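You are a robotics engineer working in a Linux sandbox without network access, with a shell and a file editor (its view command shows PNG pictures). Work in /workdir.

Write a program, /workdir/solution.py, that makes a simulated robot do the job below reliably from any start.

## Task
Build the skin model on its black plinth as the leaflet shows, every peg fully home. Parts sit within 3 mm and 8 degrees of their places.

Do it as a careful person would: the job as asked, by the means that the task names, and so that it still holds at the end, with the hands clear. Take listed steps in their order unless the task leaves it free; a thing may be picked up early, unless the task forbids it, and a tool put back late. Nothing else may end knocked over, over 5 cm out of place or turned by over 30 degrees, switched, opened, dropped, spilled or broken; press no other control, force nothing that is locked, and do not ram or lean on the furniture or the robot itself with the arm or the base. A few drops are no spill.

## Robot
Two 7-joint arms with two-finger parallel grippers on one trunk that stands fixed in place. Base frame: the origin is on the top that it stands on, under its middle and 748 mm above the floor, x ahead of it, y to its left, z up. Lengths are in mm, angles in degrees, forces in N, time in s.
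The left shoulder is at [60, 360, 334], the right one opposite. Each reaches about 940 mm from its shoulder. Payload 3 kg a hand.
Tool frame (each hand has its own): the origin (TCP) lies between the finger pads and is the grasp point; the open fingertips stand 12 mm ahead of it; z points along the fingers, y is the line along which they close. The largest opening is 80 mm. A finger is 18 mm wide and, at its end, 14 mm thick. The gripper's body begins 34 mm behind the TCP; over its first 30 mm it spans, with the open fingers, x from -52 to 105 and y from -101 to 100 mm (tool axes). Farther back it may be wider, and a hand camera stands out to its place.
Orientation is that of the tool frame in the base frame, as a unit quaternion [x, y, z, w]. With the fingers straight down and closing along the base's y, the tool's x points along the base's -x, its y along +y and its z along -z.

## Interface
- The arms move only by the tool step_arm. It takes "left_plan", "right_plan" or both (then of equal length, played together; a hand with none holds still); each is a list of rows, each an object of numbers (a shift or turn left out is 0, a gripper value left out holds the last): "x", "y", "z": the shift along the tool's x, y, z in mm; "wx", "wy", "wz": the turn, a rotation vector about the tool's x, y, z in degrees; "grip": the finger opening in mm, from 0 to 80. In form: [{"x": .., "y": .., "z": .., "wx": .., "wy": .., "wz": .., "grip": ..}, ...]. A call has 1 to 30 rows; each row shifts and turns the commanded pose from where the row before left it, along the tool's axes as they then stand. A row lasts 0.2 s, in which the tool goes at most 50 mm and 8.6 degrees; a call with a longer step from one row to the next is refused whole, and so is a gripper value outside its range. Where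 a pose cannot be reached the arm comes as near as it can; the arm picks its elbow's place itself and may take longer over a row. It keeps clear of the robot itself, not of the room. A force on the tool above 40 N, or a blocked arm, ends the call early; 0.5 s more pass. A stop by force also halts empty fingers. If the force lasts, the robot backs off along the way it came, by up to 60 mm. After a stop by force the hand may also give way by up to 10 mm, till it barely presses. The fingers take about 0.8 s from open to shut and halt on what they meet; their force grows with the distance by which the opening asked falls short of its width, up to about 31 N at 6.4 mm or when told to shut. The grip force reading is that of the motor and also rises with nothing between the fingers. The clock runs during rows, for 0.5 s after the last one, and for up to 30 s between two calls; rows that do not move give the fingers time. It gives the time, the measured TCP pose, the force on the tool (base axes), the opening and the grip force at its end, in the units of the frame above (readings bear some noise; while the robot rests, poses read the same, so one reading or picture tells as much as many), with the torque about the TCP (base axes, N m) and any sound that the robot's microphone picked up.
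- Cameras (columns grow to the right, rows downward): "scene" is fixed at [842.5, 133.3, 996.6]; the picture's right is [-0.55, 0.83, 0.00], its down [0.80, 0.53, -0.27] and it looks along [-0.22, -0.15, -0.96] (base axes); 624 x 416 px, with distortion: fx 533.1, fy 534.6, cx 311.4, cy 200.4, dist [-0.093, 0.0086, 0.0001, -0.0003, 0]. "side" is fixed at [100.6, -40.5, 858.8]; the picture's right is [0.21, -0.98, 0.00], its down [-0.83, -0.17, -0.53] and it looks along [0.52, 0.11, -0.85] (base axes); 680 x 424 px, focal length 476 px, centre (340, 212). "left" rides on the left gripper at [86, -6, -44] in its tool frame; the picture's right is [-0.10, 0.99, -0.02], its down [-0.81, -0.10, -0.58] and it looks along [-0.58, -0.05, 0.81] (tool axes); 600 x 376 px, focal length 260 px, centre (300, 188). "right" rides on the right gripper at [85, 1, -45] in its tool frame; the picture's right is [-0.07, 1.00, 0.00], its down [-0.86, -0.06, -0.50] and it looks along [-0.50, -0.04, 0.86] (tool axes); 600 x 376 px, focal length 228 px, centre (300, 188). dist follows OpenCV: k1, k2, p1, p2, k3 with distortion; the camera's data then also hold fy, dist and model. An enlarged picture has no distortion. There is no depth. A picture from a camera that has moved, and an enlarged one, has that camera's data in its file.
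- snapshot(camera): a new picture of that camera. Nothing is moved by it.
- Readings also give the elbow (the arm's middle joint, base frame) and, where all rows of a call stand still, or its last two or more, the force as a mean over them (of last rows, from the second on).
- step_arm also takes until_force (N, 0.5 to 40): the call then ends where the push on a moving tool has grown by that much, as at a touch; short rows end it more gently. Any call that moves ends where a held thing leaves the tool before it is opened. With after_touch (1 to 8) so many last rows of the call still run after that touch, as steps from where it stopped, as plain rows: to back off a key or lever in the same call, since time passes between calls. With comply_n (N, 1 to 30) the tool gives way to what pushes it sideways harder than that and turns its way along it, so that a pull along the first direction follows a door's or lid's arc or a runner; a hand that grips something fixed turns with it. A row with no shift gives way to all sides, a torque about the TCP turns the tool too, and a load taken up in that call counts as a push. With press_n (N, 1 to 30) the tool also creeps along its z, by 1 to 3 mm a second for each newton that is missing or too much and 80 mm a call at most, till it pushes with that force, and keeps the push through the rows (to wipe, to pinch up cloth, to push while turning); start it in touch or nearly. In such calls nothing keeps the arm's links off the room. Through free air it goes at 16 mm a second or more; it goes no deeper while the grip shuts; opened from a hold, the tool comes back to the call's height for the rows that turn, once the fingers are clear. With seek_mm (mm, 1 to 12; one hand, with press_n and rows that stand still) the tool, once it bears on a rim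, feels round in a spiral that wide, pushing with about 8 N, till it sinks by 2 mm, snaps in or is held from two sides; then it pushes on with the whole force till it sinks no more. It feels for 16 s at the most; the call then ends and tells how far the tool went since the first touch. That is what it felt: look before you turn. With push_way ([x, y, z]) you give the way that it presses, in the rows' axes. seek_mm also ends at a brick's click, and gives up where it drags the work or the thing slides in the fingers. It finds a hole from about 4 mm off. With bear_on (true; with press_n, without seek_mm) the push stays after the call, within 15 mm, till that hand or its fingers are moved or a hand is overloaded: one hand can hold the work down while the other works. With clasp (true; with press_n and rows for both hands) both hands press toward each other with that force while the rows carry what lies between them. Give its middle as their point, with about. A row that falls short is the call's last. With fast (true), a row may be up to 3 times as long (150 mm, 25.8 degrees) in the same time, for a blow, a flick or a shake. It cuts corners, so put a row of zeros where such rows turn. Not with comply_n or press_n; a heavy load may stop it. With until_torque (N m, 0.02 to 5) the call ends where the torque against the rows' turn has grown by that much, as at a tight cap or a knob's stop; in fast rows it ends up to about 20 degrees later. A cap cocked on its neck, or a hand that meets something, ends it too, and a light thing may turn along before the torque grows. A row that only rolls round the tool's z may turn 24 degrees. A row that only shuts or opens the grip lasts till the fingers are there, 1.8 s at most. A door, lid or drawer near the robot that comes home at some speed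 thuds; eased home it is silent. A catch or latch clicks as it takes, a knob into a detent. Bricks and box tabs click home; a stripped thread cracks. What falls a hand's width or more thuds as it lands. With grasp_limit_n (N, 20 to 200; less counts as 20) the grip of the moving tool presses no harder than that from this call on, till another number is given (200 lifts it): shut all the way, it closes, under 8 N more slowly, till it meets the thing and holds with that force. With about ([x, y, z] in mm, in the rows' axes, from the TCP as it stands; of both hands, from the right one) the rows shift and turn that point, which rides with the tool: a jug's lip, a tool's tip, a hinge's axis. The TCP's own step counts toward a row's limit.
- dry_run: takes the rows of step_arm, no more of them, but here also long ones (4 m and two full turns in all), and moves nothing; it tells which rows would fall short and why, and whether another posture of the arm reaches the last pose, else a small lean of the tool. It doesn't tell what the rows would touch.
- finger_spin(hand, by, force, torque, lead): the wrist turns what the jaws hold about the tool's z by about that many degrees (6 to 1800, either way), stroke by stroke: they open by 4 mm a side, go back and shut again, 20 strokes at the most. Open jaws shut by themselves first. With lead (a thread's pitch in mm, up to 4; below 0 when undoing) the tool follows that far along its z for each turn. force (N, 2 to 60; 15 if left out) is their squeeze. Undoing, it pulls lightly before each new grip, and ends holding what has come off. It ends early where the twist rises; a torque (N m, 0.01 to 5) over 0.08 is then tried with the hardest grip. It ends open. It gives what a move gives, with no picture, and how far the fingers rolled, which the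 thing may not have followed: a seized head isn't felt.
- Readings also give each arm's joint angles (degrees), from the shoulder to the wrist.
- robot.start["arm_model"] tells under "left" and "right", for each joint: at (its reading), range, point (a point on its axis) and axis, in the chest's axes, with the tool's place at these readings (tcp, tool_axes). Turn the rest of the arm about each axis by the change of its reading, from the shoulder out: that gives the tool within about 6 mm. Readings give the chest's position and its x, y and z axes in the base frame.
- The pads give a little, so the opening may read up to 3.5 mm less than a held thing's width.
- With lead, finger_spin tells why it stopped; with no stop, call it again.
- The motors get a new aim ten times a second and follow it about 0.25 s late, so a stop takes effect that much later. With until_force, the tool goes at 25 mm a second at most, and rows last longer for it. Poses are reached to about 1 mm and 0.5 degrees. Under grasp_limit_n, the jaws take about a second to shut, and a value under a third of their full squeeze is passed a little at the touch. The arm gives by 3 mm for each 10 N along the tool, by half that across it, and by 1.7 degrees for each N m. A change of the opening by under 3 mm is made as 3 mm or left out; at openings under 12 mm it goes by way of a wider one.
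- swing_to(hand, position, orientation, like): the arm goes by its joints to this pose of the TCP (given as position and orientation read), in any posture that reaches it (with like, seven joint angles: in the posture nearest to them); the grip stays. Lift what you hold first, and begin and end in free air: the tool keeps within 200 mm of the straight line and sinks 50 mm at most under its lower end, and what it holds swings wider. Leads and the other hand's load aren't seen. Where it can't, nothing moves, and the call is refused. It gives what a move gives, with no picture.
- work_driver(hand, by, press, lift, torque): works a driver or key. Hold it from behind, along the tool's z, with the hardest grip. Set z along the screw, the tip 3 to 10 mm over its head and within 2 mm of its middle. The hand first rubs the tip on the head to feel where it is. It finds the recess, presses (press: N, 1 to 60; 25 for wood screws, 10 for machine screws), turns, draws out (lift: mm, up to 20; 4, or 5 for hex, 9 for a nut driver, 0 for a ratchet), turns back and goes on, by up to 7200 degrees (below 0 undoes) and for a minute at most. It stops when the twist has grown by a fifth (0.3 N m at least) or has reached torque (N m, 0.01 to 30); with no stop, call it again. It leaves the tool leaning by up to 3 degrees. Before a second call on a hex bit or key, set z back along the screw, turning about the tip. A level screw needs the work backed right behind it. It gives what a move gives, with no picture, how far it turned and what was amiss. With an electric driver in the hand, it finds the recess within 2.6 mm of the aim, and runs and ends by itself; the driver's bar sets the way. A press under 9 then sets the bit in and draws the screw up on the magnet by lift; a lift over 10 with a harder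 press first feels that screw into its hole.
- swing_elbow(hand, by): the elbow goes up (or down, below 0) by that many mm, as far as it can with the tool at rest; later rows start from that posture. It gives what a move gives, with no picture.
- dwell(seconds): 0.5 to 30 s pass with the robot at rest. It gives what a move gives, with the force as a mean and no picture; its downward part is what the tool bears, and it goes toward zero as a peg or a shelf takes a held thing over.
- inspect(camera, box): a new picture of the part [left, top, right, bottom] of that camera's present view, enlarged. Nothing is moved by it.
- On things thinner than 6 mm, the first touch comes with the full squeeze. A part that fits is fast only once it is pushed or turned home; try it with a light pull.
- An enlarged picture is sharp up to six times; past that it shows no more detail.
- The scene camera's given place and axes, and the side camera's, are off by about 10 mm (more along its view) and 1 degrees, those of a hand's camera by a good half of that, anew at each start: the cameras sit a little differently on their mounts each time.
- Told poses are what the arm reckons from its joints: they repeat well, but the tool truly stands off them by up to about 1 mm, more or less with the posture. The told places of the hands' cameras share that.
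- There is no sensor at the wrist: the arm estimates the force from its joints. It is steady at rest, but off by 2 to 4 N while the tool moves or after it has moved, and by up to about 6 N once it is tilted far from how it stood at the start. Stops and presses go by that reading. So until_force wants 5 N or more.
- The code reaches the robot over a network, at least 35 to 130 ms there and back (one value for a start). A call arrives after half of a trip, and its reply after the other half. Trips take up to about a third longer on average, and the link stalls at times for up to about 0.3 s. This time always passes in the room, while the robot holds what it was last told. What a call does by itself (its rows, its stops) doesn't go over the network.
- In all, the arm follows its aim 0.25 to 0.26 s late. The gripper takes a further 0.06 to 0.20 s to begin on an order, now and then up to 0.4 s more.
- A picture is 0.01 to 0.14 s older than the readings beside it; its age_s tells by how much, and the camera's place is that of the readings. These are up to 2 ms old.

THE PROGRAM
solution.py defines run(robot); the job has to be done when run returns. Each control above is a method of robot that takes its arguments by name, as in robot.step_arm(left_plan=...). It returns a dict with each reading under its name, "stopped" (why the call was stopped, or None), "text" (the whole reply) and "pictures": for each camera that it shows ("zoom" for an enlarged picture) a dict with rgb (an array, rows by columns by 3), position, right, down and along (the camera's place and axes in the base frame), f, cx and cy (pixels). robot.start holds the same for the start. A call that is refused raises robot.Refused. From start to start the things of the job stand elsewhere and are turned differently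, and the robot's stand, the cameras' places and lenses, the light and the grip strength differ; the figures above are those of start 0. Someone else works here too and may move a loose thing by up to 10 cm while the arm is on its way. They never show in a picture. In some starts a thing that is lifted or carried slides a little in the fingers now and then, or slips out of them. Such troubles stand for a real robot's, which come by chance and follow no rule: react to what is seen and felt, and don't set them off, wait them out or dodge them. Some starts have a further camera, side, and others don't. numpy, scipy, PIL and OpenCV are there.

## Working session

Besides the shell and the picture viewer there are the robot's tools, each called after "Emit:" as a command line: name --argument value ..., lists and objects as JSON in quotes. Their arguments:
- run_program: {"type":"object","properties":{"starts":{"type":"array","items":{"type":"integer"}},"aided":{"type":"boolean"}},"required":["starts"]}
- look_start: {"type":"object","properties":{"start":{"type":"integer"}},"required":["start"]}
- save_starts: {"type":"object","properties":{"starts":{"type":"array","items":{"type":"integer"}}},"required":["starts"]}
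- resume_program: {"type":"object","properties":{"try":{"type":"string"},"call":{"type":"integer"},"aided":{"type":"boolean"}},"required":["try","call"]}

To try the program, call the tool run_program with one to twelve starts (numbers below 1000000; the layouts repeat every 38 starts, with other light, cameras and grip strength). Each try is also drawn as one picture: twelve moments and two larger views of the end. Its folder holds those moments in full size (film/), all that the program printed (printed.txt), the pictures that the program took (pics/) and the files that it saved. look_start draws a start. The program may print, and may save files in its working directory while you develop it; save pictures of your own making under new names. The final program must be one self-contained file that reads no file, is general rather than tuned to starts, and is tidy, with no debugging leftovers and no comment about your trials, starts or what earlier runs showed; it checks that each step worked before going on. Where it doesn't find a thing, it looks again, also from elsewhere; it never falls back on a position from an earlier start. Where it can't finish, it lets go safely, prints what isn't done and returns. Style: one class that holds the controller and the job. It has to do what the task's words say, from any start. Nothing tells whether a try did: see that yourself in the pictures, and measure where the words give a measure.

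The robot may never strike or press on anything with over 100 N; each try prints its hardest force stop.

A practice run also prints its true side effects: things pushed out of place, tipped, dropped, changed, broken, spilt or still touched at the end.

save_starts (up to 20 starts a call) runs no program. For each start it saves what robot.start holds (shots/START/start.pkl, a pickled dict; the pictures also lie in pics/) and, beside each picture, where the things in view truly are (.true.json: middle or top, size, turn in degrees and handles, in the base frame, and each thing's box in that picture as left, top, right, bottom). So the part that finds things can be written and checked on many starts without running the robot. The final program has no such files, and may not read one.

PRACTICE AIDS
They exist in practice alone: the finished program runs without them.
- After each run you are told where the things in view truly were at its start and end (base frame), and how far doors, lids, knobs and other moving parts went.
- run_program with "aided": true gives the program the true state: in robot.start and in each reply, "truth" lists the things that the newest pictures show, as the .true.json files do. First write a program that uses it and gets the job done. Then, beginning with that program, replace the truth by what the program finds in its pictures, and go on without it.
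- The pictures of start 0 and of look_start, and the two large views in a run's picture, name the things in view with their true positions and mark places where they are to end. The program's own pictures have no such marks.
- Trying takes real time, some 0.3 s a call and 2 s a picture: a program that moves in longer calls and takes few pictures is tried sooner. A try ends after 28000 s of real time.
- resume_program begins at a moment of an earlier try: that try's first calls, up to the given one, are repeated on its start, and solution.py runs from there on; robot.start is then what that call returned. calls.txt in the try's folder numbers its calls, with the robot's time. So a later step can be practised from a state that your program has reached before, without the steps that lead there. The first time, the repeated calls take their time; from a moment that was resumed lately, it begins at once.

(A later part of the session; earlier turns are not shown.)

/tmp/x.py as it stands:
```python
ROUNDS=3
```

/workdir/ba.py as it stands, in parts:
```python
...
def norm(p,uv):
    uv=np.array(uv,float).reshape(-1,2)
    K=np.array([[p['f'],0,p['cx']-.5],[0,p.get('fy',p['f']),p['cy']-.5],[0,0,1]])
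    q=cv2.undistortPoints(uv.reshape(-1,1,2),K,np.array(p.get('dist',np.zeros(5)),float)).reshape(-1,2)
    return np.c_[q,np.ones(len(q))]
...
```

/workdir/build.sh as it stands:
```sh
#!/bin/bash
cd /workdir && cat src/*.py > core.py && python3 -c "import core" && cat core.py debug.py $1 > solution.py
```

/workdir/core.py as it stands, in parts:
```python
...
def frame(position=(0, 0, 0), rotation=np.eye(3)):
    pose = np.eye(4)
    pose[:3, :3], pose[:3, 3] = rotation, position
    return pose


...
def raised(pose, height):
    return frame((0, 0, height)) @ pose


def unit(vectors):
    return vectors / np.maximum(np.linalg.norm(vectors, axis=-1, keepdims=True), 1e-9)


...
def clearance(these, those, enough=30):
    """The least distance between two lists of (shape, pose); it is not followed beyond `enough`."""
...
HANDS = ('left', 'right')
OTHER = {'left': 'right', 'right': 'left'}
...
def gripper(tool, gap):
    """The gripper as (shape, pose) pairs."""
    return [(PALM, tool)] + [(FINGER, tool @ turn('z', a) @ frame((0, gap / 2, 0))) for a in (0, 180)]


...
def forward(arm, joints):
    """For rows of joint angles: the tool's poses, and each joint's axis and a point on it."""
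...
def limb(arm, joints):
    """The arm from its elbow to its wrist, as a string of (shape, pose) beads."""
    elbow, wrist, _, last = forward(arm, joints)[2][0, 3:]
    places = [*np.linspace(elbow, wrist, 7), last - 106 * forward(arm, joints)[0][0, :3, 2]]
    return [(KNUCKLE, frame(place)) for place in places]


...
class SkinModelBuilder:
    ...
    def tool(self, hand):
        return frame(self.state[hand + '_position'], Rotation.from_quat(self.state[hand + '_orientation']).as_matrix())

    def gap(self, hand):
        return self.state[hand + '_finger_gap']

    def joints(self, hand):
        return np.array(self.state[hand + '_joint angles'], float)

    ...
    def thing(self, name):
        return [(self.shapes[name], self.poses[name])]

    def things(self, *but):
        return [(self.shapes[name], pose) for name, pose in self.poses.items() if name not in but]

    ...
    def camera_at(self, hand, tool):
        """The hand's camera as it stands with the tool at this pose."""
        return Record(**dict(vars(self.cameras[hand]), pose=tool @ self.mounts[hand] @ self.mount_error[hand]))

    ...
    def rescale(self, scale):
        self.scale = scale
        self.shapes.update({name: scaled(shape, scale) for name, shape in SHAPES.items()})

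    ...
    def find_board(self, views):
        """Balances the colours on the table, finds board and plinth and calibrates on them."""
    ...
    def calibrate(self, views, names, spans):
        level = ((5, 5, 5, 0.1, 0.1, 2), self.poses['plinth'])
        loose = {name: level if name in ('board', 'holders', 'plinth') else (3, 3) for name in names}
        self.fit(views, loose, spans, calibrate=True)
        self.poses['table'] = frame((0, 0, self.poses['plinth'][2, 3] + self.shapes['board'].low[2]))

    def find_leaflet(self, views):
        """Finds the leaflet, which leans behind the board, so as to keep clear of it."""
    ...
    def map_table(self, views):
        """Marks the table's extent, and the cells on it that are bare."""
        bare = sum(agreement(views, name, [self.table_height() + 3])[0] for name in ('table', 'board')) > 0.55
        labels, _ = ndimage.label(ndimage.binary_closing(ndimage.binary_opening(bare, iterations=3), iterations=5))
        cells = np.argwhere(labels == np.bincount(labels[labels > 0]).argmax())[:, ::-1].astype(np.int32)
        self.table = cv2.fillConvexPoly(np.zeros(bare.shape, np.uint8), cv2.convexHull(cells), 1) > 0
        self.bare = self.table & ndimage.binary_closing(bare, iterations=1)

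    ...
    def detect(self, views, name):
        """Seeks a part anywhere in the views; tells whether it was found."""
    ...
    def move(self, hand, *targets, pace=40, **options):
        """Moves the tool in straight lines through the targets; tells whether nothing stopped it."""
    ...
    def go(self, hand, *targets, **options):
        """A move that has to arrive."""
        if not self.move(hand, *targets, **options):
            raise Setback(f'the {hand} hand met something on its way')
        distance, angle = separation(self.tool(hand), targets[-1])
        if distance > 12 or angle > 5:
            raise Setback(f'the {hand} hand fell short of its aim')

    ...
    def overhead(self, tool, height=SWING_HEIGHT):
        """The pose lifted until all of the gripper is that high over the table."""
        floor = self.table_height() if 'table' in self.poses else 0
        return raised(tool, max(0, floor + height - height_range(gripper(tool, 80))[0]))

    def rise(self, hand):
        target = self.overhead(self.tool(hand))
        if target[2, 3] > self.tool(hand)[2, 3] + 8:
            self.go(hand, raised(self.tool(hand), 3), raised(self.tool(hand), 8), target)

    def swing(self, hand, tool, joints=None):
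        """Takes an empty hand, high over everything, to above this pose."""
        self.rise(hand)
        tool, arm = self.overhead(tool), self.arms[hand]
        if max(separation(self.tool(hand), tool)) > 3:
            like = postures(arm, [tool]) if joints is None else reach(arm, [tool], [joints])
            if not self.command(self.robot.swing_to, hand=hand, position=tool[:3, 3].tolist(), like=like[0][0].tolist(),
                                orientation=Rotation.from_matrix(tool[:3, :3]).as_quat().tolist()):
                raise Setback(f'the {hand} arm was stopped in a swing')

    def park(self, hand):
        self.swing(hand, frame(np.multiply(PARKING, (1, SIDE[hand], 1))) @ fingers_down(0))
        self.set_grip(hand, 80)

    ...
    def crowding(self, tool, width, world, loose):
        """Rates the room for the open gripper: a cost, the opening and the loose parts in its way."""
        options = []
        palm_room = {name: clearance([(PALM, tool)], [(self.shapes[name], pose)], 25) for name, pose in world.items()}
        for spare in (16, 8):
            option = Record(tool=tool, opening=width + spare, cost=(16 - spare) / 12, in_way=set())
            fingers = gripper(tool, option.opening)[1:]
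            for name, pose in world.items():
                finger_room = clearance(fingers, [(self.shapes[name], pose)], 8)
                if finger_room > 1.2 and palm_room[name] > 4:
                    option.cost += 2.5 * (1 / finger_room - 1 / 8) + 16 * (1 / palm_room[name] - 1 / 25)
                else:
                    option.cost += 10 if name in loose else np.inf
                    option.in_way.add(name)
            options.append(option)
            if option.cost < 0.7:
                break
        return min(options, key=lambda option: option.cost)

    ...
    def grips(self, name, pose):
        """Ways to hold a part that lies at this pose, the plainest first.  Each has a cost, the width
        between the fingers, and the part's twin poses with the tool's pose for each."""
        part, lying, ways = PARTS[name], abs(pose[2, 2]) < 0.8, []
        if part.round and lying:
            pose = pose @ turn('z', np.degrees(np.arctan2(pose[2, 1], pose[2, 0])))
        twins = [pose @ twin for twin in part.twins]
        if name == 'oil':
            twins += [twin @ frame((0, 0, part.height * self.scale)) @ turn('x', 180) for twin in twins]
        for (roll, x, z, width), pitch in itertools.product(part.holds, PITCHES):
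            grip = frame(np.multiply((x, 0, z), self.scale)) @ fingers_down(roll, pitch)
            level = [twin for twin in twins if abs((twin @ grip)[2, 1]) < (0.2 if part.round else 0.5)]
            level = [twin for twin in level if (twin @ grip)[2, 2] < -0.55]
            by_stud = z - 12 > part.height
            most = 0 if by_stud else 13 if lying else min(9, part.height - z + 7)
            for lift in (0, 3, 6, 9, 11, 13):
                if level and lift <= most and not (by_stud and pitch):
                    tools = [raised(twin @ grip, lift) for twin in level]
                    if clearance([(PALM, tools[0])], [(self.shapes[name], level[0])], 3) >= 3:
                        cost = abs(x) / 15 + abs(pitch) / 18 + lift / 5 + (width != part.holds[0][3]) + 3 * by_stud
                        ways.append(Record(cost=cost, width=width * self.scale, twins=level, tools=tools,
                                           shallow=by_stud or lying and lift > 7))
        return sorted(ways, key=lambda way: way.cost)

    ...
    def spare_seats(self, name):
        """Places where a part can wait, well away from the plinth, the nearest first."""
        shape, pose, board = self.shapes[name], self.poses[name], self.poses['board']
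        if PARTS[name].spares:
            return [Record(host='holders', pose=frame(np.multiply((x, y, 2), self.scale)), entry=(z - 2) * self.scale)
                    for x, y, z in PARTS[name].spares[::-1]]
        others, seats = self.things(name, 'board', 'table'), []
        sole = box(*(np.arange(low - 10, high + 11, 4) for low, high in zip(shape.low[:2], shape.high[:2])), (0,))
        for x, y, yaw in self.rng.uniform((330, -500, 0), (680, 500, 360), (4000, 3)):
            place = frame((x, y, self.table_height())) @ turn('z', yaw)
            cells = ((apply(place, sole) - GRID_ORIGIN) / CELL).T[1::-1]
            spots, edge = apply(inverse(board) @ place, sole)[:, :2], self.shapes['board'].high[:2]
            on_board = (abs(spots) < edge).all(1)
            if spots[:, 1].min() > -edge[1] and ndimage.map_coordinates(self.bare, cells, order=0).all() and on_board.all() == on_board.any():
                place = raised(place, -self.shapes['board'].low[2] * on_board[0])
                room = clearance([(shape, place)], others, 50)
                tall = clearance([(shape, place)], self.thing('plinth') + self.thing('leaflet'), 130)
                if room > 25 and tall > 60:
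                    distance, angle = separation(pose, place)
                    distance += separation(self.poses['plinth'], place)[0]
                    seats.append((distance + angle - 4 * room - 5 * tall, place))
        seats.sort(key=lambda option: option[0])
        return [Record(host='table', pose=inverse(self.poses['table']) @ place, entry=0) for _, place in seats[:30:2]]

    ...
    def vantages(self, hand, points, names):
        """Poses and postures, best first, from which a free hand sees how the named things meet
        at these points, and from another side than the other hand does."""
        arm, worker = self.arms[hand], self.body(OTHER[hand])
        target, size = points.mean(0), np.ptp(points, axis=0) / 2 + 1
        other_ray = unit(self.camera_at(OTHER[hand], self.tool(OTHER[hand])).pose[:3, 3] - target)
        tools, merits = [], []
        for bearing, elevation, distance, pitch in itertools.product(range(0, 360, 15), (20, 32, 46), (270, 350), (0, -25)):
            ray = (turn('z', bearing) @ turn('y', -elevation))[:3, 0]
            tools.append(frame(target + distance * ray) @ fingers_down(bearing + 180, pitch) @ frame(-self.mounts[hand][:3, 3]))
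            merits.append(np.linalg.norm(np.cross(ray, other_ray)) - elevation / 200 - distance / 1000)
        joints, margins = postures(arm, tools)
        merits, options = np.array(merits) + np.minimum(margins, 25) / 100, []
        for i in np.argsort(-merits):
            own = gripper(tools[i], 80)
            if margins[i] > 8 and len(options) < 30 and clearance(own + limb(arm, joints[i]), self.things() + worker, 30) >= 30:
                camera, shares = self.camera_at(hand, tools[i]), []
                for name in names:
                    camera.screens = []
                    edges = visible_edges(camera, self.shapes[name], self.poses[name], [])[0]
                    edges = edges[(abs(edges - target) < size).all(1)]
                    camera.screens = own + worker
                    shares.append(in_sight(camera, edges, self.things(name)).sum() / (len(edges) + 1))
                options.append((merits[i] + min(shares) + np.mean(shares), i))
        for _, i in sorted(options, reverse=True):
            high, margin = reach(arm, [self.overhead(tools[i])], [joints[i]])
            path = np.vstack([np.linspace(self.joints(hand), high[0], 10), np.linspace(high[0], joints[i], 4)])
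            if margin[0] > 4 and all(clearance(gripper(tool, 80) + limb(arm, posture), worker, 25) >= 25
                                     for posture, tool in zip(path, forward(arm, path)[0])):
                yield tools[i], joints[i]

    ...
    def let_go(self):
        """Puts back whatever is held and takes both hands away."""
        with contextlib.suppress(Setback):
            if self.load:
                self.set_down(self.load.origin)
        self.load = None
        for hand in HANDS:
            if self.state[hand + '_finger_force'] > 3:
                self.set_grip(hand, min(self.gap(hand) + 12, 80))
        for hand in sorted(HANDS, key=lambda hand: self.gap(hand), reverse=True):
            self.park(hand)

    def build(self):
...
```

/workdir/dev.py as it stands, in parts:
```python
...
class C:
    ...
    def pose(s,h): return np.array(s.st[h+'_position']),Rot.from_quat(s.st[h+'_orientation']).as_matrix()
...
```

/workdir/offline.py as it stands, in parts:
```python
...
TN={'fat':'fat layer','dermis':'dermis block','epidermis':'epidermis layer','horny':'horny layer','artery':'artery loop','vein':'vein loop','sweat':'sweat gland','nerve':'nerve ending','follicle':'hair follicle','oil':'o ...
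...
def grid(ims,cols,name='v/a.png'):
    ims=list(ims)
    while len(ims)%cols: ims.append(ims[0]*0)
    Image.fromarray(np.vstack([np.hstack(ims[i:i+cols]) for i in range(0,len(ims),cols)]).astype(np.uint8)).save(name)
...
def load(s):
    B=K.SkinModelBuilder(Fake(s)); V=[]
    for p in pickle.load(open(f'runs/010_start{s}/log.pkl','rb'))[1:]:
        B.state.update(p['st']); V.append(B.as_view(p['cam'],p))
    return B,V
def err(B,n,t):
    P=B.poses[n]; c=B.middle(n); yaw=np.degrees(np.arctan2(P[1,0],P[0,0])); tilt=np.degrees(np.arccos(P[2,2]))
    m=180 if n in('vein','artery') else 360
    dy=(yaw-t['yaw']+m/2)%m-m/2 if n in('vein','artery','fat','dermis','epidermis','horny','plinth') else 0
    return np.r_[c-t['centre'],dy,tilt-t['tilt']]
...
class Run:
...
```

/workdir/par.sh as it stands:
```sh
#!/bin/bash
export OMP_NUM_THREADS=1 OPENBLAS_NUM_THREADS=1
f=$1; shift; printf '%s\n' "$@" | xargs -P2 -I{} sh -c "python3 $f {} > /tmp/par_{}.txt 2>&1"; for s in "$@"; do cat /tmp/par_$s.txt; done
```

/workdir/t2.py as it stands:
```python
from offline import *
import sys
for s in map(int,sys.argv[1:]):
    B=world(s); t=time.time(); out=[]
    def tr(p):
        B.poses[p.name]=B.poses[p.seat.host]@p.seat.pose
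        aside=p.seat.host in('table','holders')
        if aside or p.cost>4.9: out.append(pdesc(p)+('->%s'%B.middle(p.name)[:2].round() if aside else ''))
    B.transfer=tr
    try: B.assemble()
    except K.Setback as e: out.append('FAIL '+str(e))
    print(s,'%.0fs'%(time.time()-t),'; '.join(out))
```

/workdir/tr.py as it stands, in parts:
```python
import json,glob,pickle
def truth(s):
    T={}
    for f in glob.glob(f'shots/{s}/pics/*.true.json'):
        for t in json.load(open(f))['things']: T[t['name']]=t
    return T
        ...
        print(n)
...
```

```bash
cd /workdir && cat > d.sh <<'E'
#!/bin/bash
grep -v "detect.*cred 0.[6-9]" runs/$1/dbg.txt | sed -E 's/stopped in row ([0-9]+) \([a-z]+ hand\): /r\1 /; s/the force on the tool changed by as much as[a-z ]*/touch /; s/ +/ /g; s/\[ /[/g; s/ \]/]/g; s/-0\.([] ])/0\1/g; s/([0-9])\.([] ])/\1\2/g; s/([-[ ])0\./\1./g; s/unbuilt .(.[a-z]*.).*/next \1/; s/^ ?[0-9]+ [0-9]+ //' | cut -c1-140
E
chmod +x d.sh; ./d.sh 012_start4; tail -1 runs/012_start4/dbg.txt
```

```text
#0 survey
#16 surveyed; missing [] next 'fat'
#16 PLAN horny->table left c2.4 x-0 z17 p0 o43/43 [508.2 -12.9 9.3]
#17 close [-.6 -.3 -.2 .1 -1.1 .1] .94
#19 close [.7 .6 -.7 1.3 .6 -.1] .86
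#19 stop left r17 touch [455.2 351.5 11.3] [.6 .5 .5]
#20 close [-1 -1.7 -.1 0 -.4 -.3] .89
#20 PLAN fat->plinth right c0.3 x-0 z20 p0 o72/72 [603.3 -316.2 20.3]
#21 close [.2 .7 .4 .6 .1 0] .94
#23 close [0 -.4 -.2 -.5 -.1 0] .96
#23 watch [798.8 114.2 123.8] gap 55.9
#25 meas [.6 -.5 -.3 0 0 0] seat [.4 -.4 32.5 .1 -.2 -.2] .98
#27 meas [-.3 -.1 -.2 0 -.1 0] seat [.2 -.1 13.3 -.1 .3 .3] .97
#27 stop right r9 touch [590.9 -8.8 40.8] [-.2 -1.2 -1.2]
#29 meas [.5 1.2 -.4 .1 -.1 0] seat [.7 .8 .1 -.1 0 0] .95
#31 meas [-.1 -.8 .7 -.1 0 .1] seat [.6 0 .8 -.1 0 .1] .97
#31 PLAN vein->fat left c0.2 x-0 z60 p0 o23/23 [646 145.6 36.2]
#32 close [-.2 -.3 0 0 .4 .6] .69
#34 close [0 .3 .4 -.1 -.1 -1.1] .64
#34 watch [525.6 -190.9 126.3] gap 6.2
#36 meas [0 0 .3 .1 -.8 .4] seat [.7 .1 37.4 -.2 -1 .2] .69
#38 meas [-.3 .1 -.6 .3 1 0] seat [-.1 .4 16.2 .5 1 .1] .71
#38 stop left r12 touch [607.1 -50 96.2] [-.2 .5 1.2]
#40 meas [-.1 -.3 -1.4 -.5 -.2 .3] seat [0 .3 -1.2 -.4 -.2 .3] .72
#42 meas [-.5 -.6 .7 .3 .7 -.2] seat [-.5 -.3 -.6 -.1 .5 .1] .70
#42 PLAN artery->fat right c1.1 x-0 z60 p0 o23/23 [404.9 244.9 36.2]
#43 close [.1 -.2 0 .1 0 1.2] .60
#45 close [.1 .1 -.2 -.1 .5 -.5] .71
#45 watch [690.7 47.5 126.5] gap 6.2
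#47 meas [.4 -.7 .6 .3 -1.7 -.1] seat [1.1 -1 37 0 -1.6 -.3] .71
#49 meas [.4 -.2 0 -.2 .6 .5] seat [.5 -.3 17.8 -.1 .5 .3] .74
#49 stop right r12 touch [609.7 -97.6 96.3] [-.9 -1.5 .8]
#51 meas [.7 0 0 -.3 -1.3 -.3] seat [.7 -.4 .8 -.3 -1.1 -.1] .71
#53 meas [0 .2 -.4 0 -.3 -.1] seat [.7 -.3 .4 -.3 -1.4 -.2] .74
#53 PLAN nerve->fat left c0.1 x-0 z43 p0 o32/32 [690.3 193.8 23.7]
#54 close [-.2 0 .1 .1 .6 -.1] .69
#56 close [-.2 -.1 -.4 -.2 .3 0] .79
#56 watch [516.5 -53.4 123.7] gap 14.7
#58 meas [-.6 -.4 -.1 -.2 -.2 0] seat [-.3 -.2 35.9 -.2 -.1 .2] .77
#60 meas [.1 .1 .1 .2 -.4 .4] seat [.6 0 17.4 0 -.5 .6] .75
#60 stop left r11 touch [598.5 86 79.7] [-.8 -.8 .2]
#62 meas [.4 -.3 -.1 -.2 -.4 -.1] seat [-.1 .4 .2 0 0 0] .56
#64 meas [.4 -.5 0 .2 -.6 -.1] seat [.2 0 .2 .2 -.6 0] .74
#64 PLAN sweat->fat left c0.1 x0 z69 p0 o22/22 [549.7 202 43.3]
#65 close [.1 0 .1 .2 -.1 -.1] .81
#67 close [-.2 .2 .2 .1 .2 -.4] .80
#67 watch [519.7 -94.1 125.9] gap 5.8
#69 meas [-1.2 .1 -.9 .1 1.7 1.1] seat [-.5 -.3 35.9 -.3 1.4 1.3] .83
#71 meas [2.6 -.1 1 -.4 -4.4 -.3] seat [1.4 -.3 18.8 -.3 -3.9 .1] .75
#71 stop left r10 touch [600.5 43.4 105.8] [-.3 .6 .5]
#73 meas [1 -.6 0 .1 0 1] seat [1.5 .3 1.4 .1 -.1 1.2] .77
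#75 meas [-.3 -.3 -.4 .1 -1.1 0] seat [1.2 .1 .9 .2 -1.2 1.2] .78
#75 PLAN follicle->fat left c0.1 x0 z65 p0 o28/28 [577.3 298.3 40.2]
#76 close [-1.1 -.2 .3 .1 1 -.3] .76
#78 close [-.4 .3 1.3 .1 .1 .3] .81
#78 watch [645.5 -156.7 126.9] gap 11.5
#80 meas [1.6 -.3 -2 .1 -1.2 .6] seat [1.7 -.1 35.4 .4 -1.4 .9] .72
#82 meas [-.2 -.3 .6 -.3 .4 .2] seat [-.4 -.1 17.6 -.5 .6 .1] .68
#82 stop left r12 touch [604.6 .6 102.7] [-.3 -.3 2.1]
#84 meas [-.4 .7 -1 .7 1.1 .6] seat [-.3 1 -.9 .6 1.1 .6] .67
#86 meas [-1.6 -1.1 1.4 -.4 1.2 .1] seat [-1.9 -.1 .5 .1 2.3 .7] .75
#86 PLAN oil->follicle right c1.7 x-0 z17 p0 o40/40 [352.2 255.7 2.3]
#87 close [-.2 .3 .3 .2 -.7 -.2] .67
#89 close [.2 0 -.5 -.1 -.8 -.3] .81
#89 watch [491.9 109 199.9] gap 23.0
#91 meas [.2 .4 -.7 -.2 .6 -.2] seat [.2 -.4 52.3 1.2 .4 -.2] .80
#93 meas [-1.3 -.4 .6 -.2 .2 .3] seat [0 -.8 35.6 0 1.2 .1] .82
#93 stop right r6 touch [604.1 1.2 127] [-.2 -1.7 -1.3]
#95 meas [-2.6 .4 1.1 1.5 17.7 1] seat [-1 -.2 28.4 2.1 19.4 .9] .73
#97 meas [-.9 .1 -.4 .1 -.2 -.1] seat [-5.1 -.4 44.2 1.6 16.5 .6] .78
#99 meas [.5 -.5 .1 -.4 .4 0] seat [1.2 .4 34.2 -.5 .9 0] .75
#99 stop right r21 touch [603.9 3 98.7] [1 .8 1.9]
#101 meas [1.3 -.3 0 -.4 -1.5 0] seat [1.3 .5 -.6 .2 -2.2 .1] .79
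#103 meas [-.9 -.7 .6 -.4 -1 0] seat [0 0 0 -.5 -4 .1] .84
#103 SETBACK the left hand fell short of its aim
#103 SETBACK the left hand fell short of its aim
#103 SETBACK the left hand fell short of its aim
#103 SETBACK the left hand fell short of its aim
#103 end
 669  507 #103 end
```

```bash
cd /workdir && cat > show.py <<'E'
import sys
from offline import *
R=Run(sys.argv[1]); ims=[]
for a in sys.argv[2:]:
    im=np.array(Image.open(R.files[int(a)]).convert('RGB')); cv2.putText(im,a,(5,20),0,.7,(255,255,0),2); ims.append(im)
grid(ims,2 if len(ims) in(2,4) else 3)
E
python3 show.py 012_start4 69 70 71 72 91 92 93 94 25
```

```text
(no output)
```

View /workdir/v/a.png

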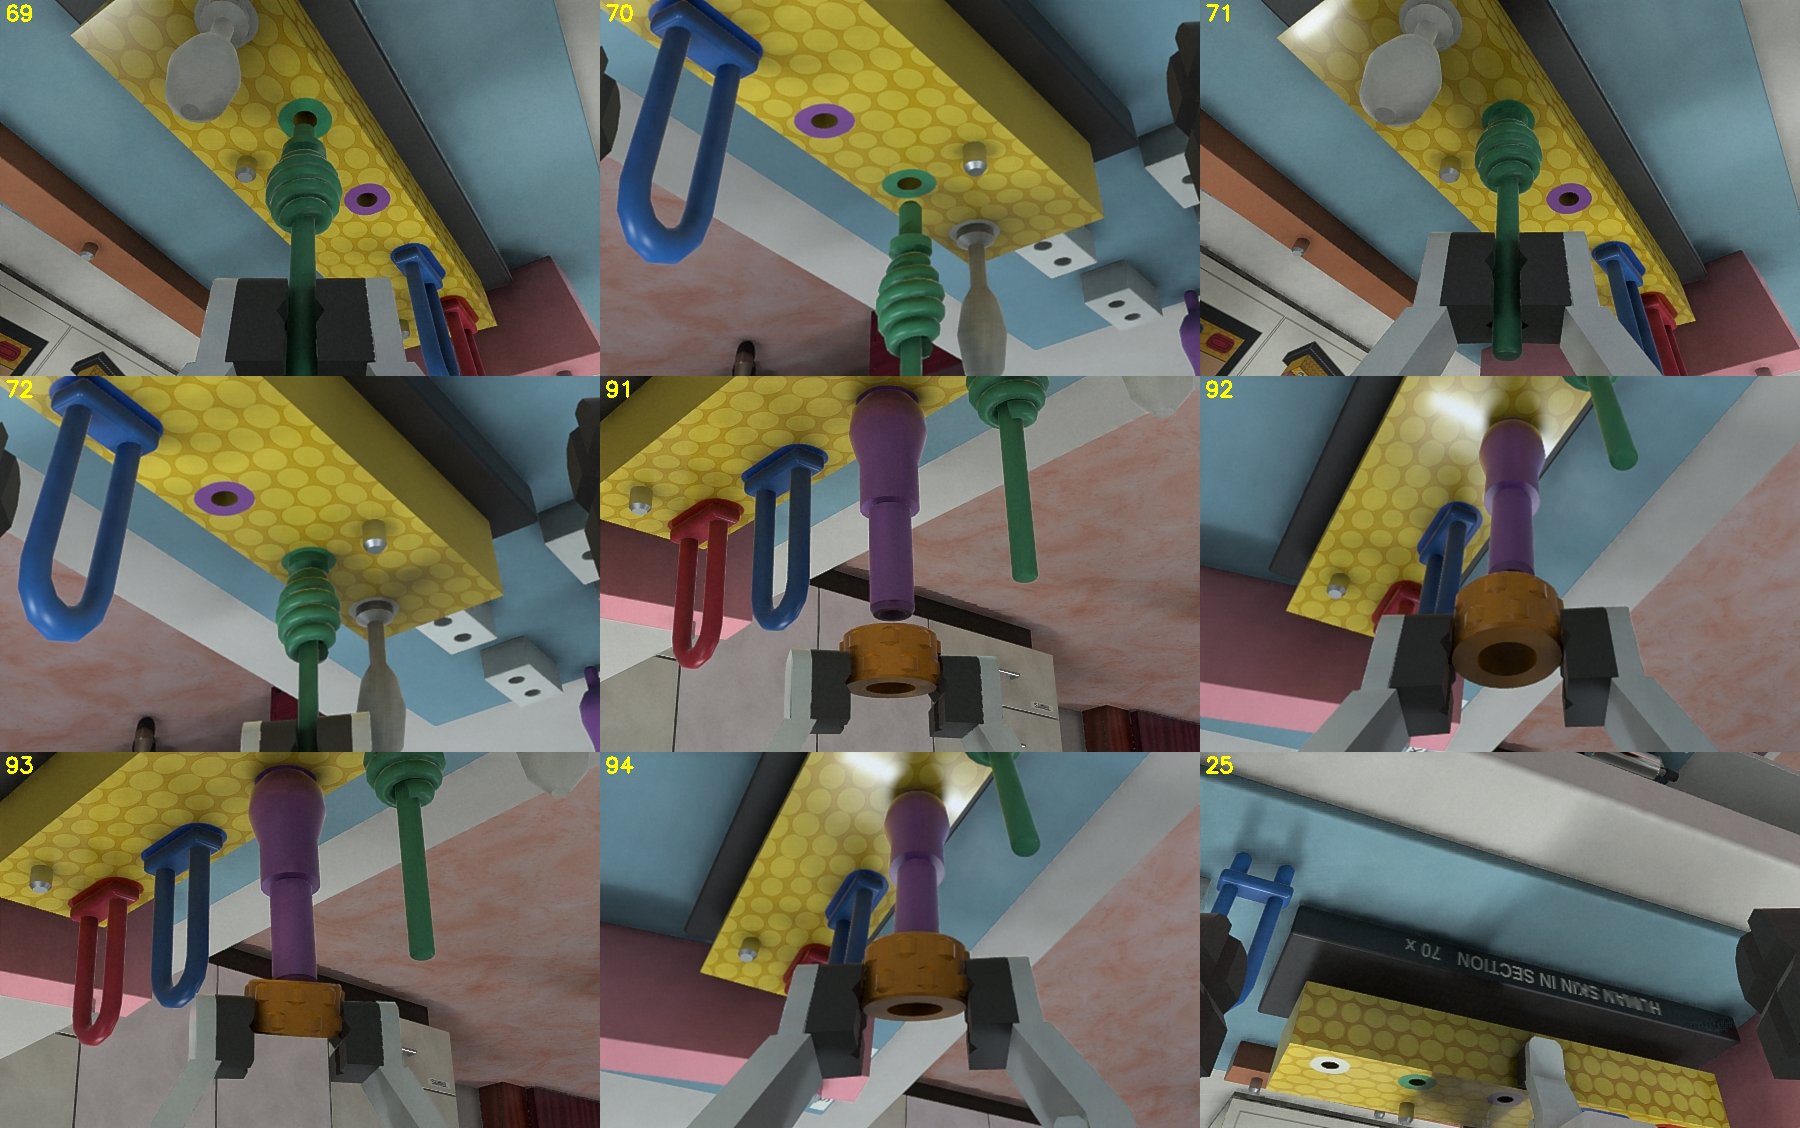

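```bash
cd /workdir && ls runs/012_start4/film/; tail -12 runs/012_start4/calls.txt | tr '\n' ';'
```

```text
00_0s.png
01_21s.png
02_38s.png
03_92s.png
04_124s.png
05_158s.png
06_186s.png
07_234s.png
08_292s.png
09_362s.png
10_424s.png
11_507s.png
349 494.8 s step_arm;350 499.6 s step_arm;351 499.7 s inspect;352 499.8 s inspect;353 501.1 s step_arm;354 502.5 s step_arm;355 502.6 s inspect;356 502.8 s inspect;357 504.1 s step_arm;358 505.2 s step_arm;359 506.2 s step_arm;360 507.3 s step_arm;
```

```bash
cd /workdir && cat > ed.py <<'E'
import glob
def rep(a,b,cnt=1):
    hits=[(f,open(f).read()) for f in sorted(glob.glob('/workdir/src/*.py'))]
    n=sum(s.count(a) for f,s in hits)
    assert n==cnt or (cnt is None and n), (n,a)
    for f,s in hits:
        if a in s: open(f,'w').write(s.replace(a,b))
def sub(a,b,new):
    "replace from marker a up to marker b (None: end of file)"
    hits=[(f,open(f).read()) for f in sorted(glob.glob('/workdir/src/*.py'))]; hits=[(f,s) for f,s in hits if a in s]
    assert len(hits)==1 and hits[0][1].count(a)==1,(len(hits),a)
    f,s=hits[0]; i=s.index(a); j=s.index(b,i+1) if b else len(s); open(f,'w').write(s[:i]+new+s[j:])
E
python3 - <<'E'
from ed import *
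rep("other_ray = unit(self.camera_at(OTHER[hand], self.tool(OTHER[hand])).pose[:3, 3] - target)","x, y, _ = self.camera_at(OTHER[hand], self.tool(OTHER[hand])).pose[:3, 3] - target")
rep("merits.append(np.linalg.norm(np.cross(ray, other_ray)) - elevation / 200 - distance / 1000)","merits.append(1.5 * abs(np.sin(np.radians(bearing) - np.arctan2(y, x))) - elevation / 200 - distance / 1000)")
rep("(270, 350), (0, -25)","(300, 380), (0, -25)")
rep('''            own = gripper(tools[i], 80)
            if margins[i] > 8 and len(options) < 30 and clearance(own + limb(arm, joints[i]), self.things() + worker, 30) >= 30:
''','''            if margins[i] > 8 and len(options) < 30 and is_free(joints[i]):
''')
rep("camera.screens = own + worker","camera.screens = gripper(tools[i], 80) + worker")
rep('''        tools, merits = [], []
        for bearing''','''
        def is_free(posture):
            own = gripper(forward(arm, posture)[0][0], 80) + limb(arm, posture)
            return clearance(own, worker, 55) >= 55 and clearance(own, self.things(), 30) >= 30

        tools, merits = [], []
        for bearing''')
sub("            if margin[0] > 4 and all(clearance(gripper(tool, 80)","                yield tools[i]","            if margin[0] > 4 and all(map(is_free, path)):\n")
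rep("option.cost += 2.5 * (1 / finger_room - 1 / 8) + 16 * (1 / palm_room[name] - 1 / 25)","option.cost += 2.5 * (1 / finger_room - 1 / 8) * (name not in ('table', 'board'))\n                    option.cost += 16 * (1 / palm_room[name] - 1 / 25)")
rep("most = 0 if by_stud else 13 if lying else min(9, part.height - z + 7)\n            for lift in (0, 3, 6, 9, 11, 13):\n                if level and lift <= most and not (by_stud and pitch):",
    "most = 1.5 if by_stud else 13 if lying else min(9, part.height - z + 7)\n            for lift in [abs(pitch) / 10] if by_stud else (0, 3, 6, 9, 11, 13):\n                if level and lift <= most:")
rep("self.thing('leaflet'), 130)\n                if room > 25 and tall > 60:","self.thing('leaflet'), 170)\n                if room > 25 and tall > 100:")
sub("    def rise(self","    def swing(self",'''    def rise(self, hand):
        """Takes a hand straight up, and then aside if the other arm is in its way."""
        target = self.overhead(self.tool(hand))
        if target[2, 3] > self.tool(hand)[2, 3] + 15:
            self.move(hand, raised(self.tool(hand), 5), raised(self.tool(hand), 15), target)
        if target[2, 3] > self.tool(hand)[2, 3] + 15:
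            away = unit((self.tool(hand) - self.tool(OTHER[hand]))[:3, 3] * (1, 1, 0))
            self.go(hand, frame(50 * away) @ target, until_force=10)

''')
rep('''        for hand in sorted(HANDS, key=lambda hand: self.gap(hand), reverse=True):
            self.park(hand)
''','''        for hand in HANDS[::-1]:
            with contextlib.suppress(Setback):      # one arm may have to wait for the other to leave
                self.park(hand)
        for hand in HANDS[::-1]:
            self.park(hand)
''')
E
./build.sh /tmp/x.py; mkdir -p w; cat > t.py <<'E'
from offline import *
import sys,os
for s in map(int,sys.argv[1:]):
    B,V=load(s); T=truth(s); B.find_board(V); B.find_leaflet(V); B.map_table(V)
    for n in sorted(K.PARTS, key=lambda name: (name not in K.LAYERS, name in ('nerve', 'hair'))): B.detect(V,n)
    B.calibrate(V, [name for name in B.poses if name in K.SHAPES], (1.5, 1))
    print(s,[(n,err(B,n,T[TN[n]]).round(1)) for n in K.PARTS if n not in B.poses or abs(err(B,n,T[TN[n]])).max()>3.5], B.poses['leaflet'][:2,3], T.get('skin model leaflet',{}).get('centre'))
    pickle.dump((B.poses,B.scale,B.table,B.bare),open(f'w/{s}.pkl','wb'))
E
./par.sh t.py 6 7 10 11; python3 - <<'E'
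from offline import *
R=Run('012_start0'); m=R.marks[0]; pickle.dump((m[2]['poses'],m[2]['scale'],m[3],m[4]),open('w/0.pkl','wb'))
s=open('offline.py').read().replace("    return B\ndef pdesc","    if os.path.exists(f'w/{s}.pkl'): B.poses,sc,B.table,B.bare=pickle.load(open(f'w/{s}.pkl','rb')); B.rescale(sc)\n    return B\ndef pdesc"); open('offline.py','w').write(s)
E
./par.sh t2.py 0 6 7 10 11
```

```text
6 [('vein', array([-0.4, -2.5, -1.3, -4.7,  1.1]))] [306.42 -17.81] None
7 [] [352.5  -94.49] [253.0, -111.0, 131.0]
10 [] [287.78  77.27] [189.0, 64.0, 125.0]
Traceback (most recent call last):
  File "/workdir/t.py", line 7, in <module>
    print(s,[(n,err(B,n,T[TN[n]]).round(1)) for n in K.PARTS if n not in B.poses or abs(err(B,n,T[TN[n]])).max()>3.5], B.poses['leaflet'][:2,3], T.get('skin model leaflet',{}).get('centre'))
                ~~~^^^^^^^^^^^^^^
  File "/workdir/offline.py", line 27, in err
    P=B.poses[n]; c=B.middle(n); yaw=np.degrees(np.arctan2(P[1,0],P[0,0])); tilt=np.degrees(np.arccos(P[2,2]))
      ~~~~~~~^^^
KeyError: 'fat'
0 26s epidermis l c7.4 x-9 z29 p12 o16/16 ->[363. 493.]; horny r c1.1 x-0 z17 p0 o16/16 ->[ 480. -403.]
6 18s horny r c1.2 x-0 z17 p0 o16/16 ->[ 627. -328.]; vein l c7.8 x6 z59 p75 o16/16 ; epidermis l c7.3 x-9 z29 p12 o16/16 
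7 1s FAIL there is no room to take hold of the vein loop
10 19s horny l c2.0 x-0 z17 p0 o16/16 ->[524. 498.]; epidermis r c8.3 x-9 z28 p12 o16/16 
11 2s FAIL there is no room to take hold of the hair follicle
```

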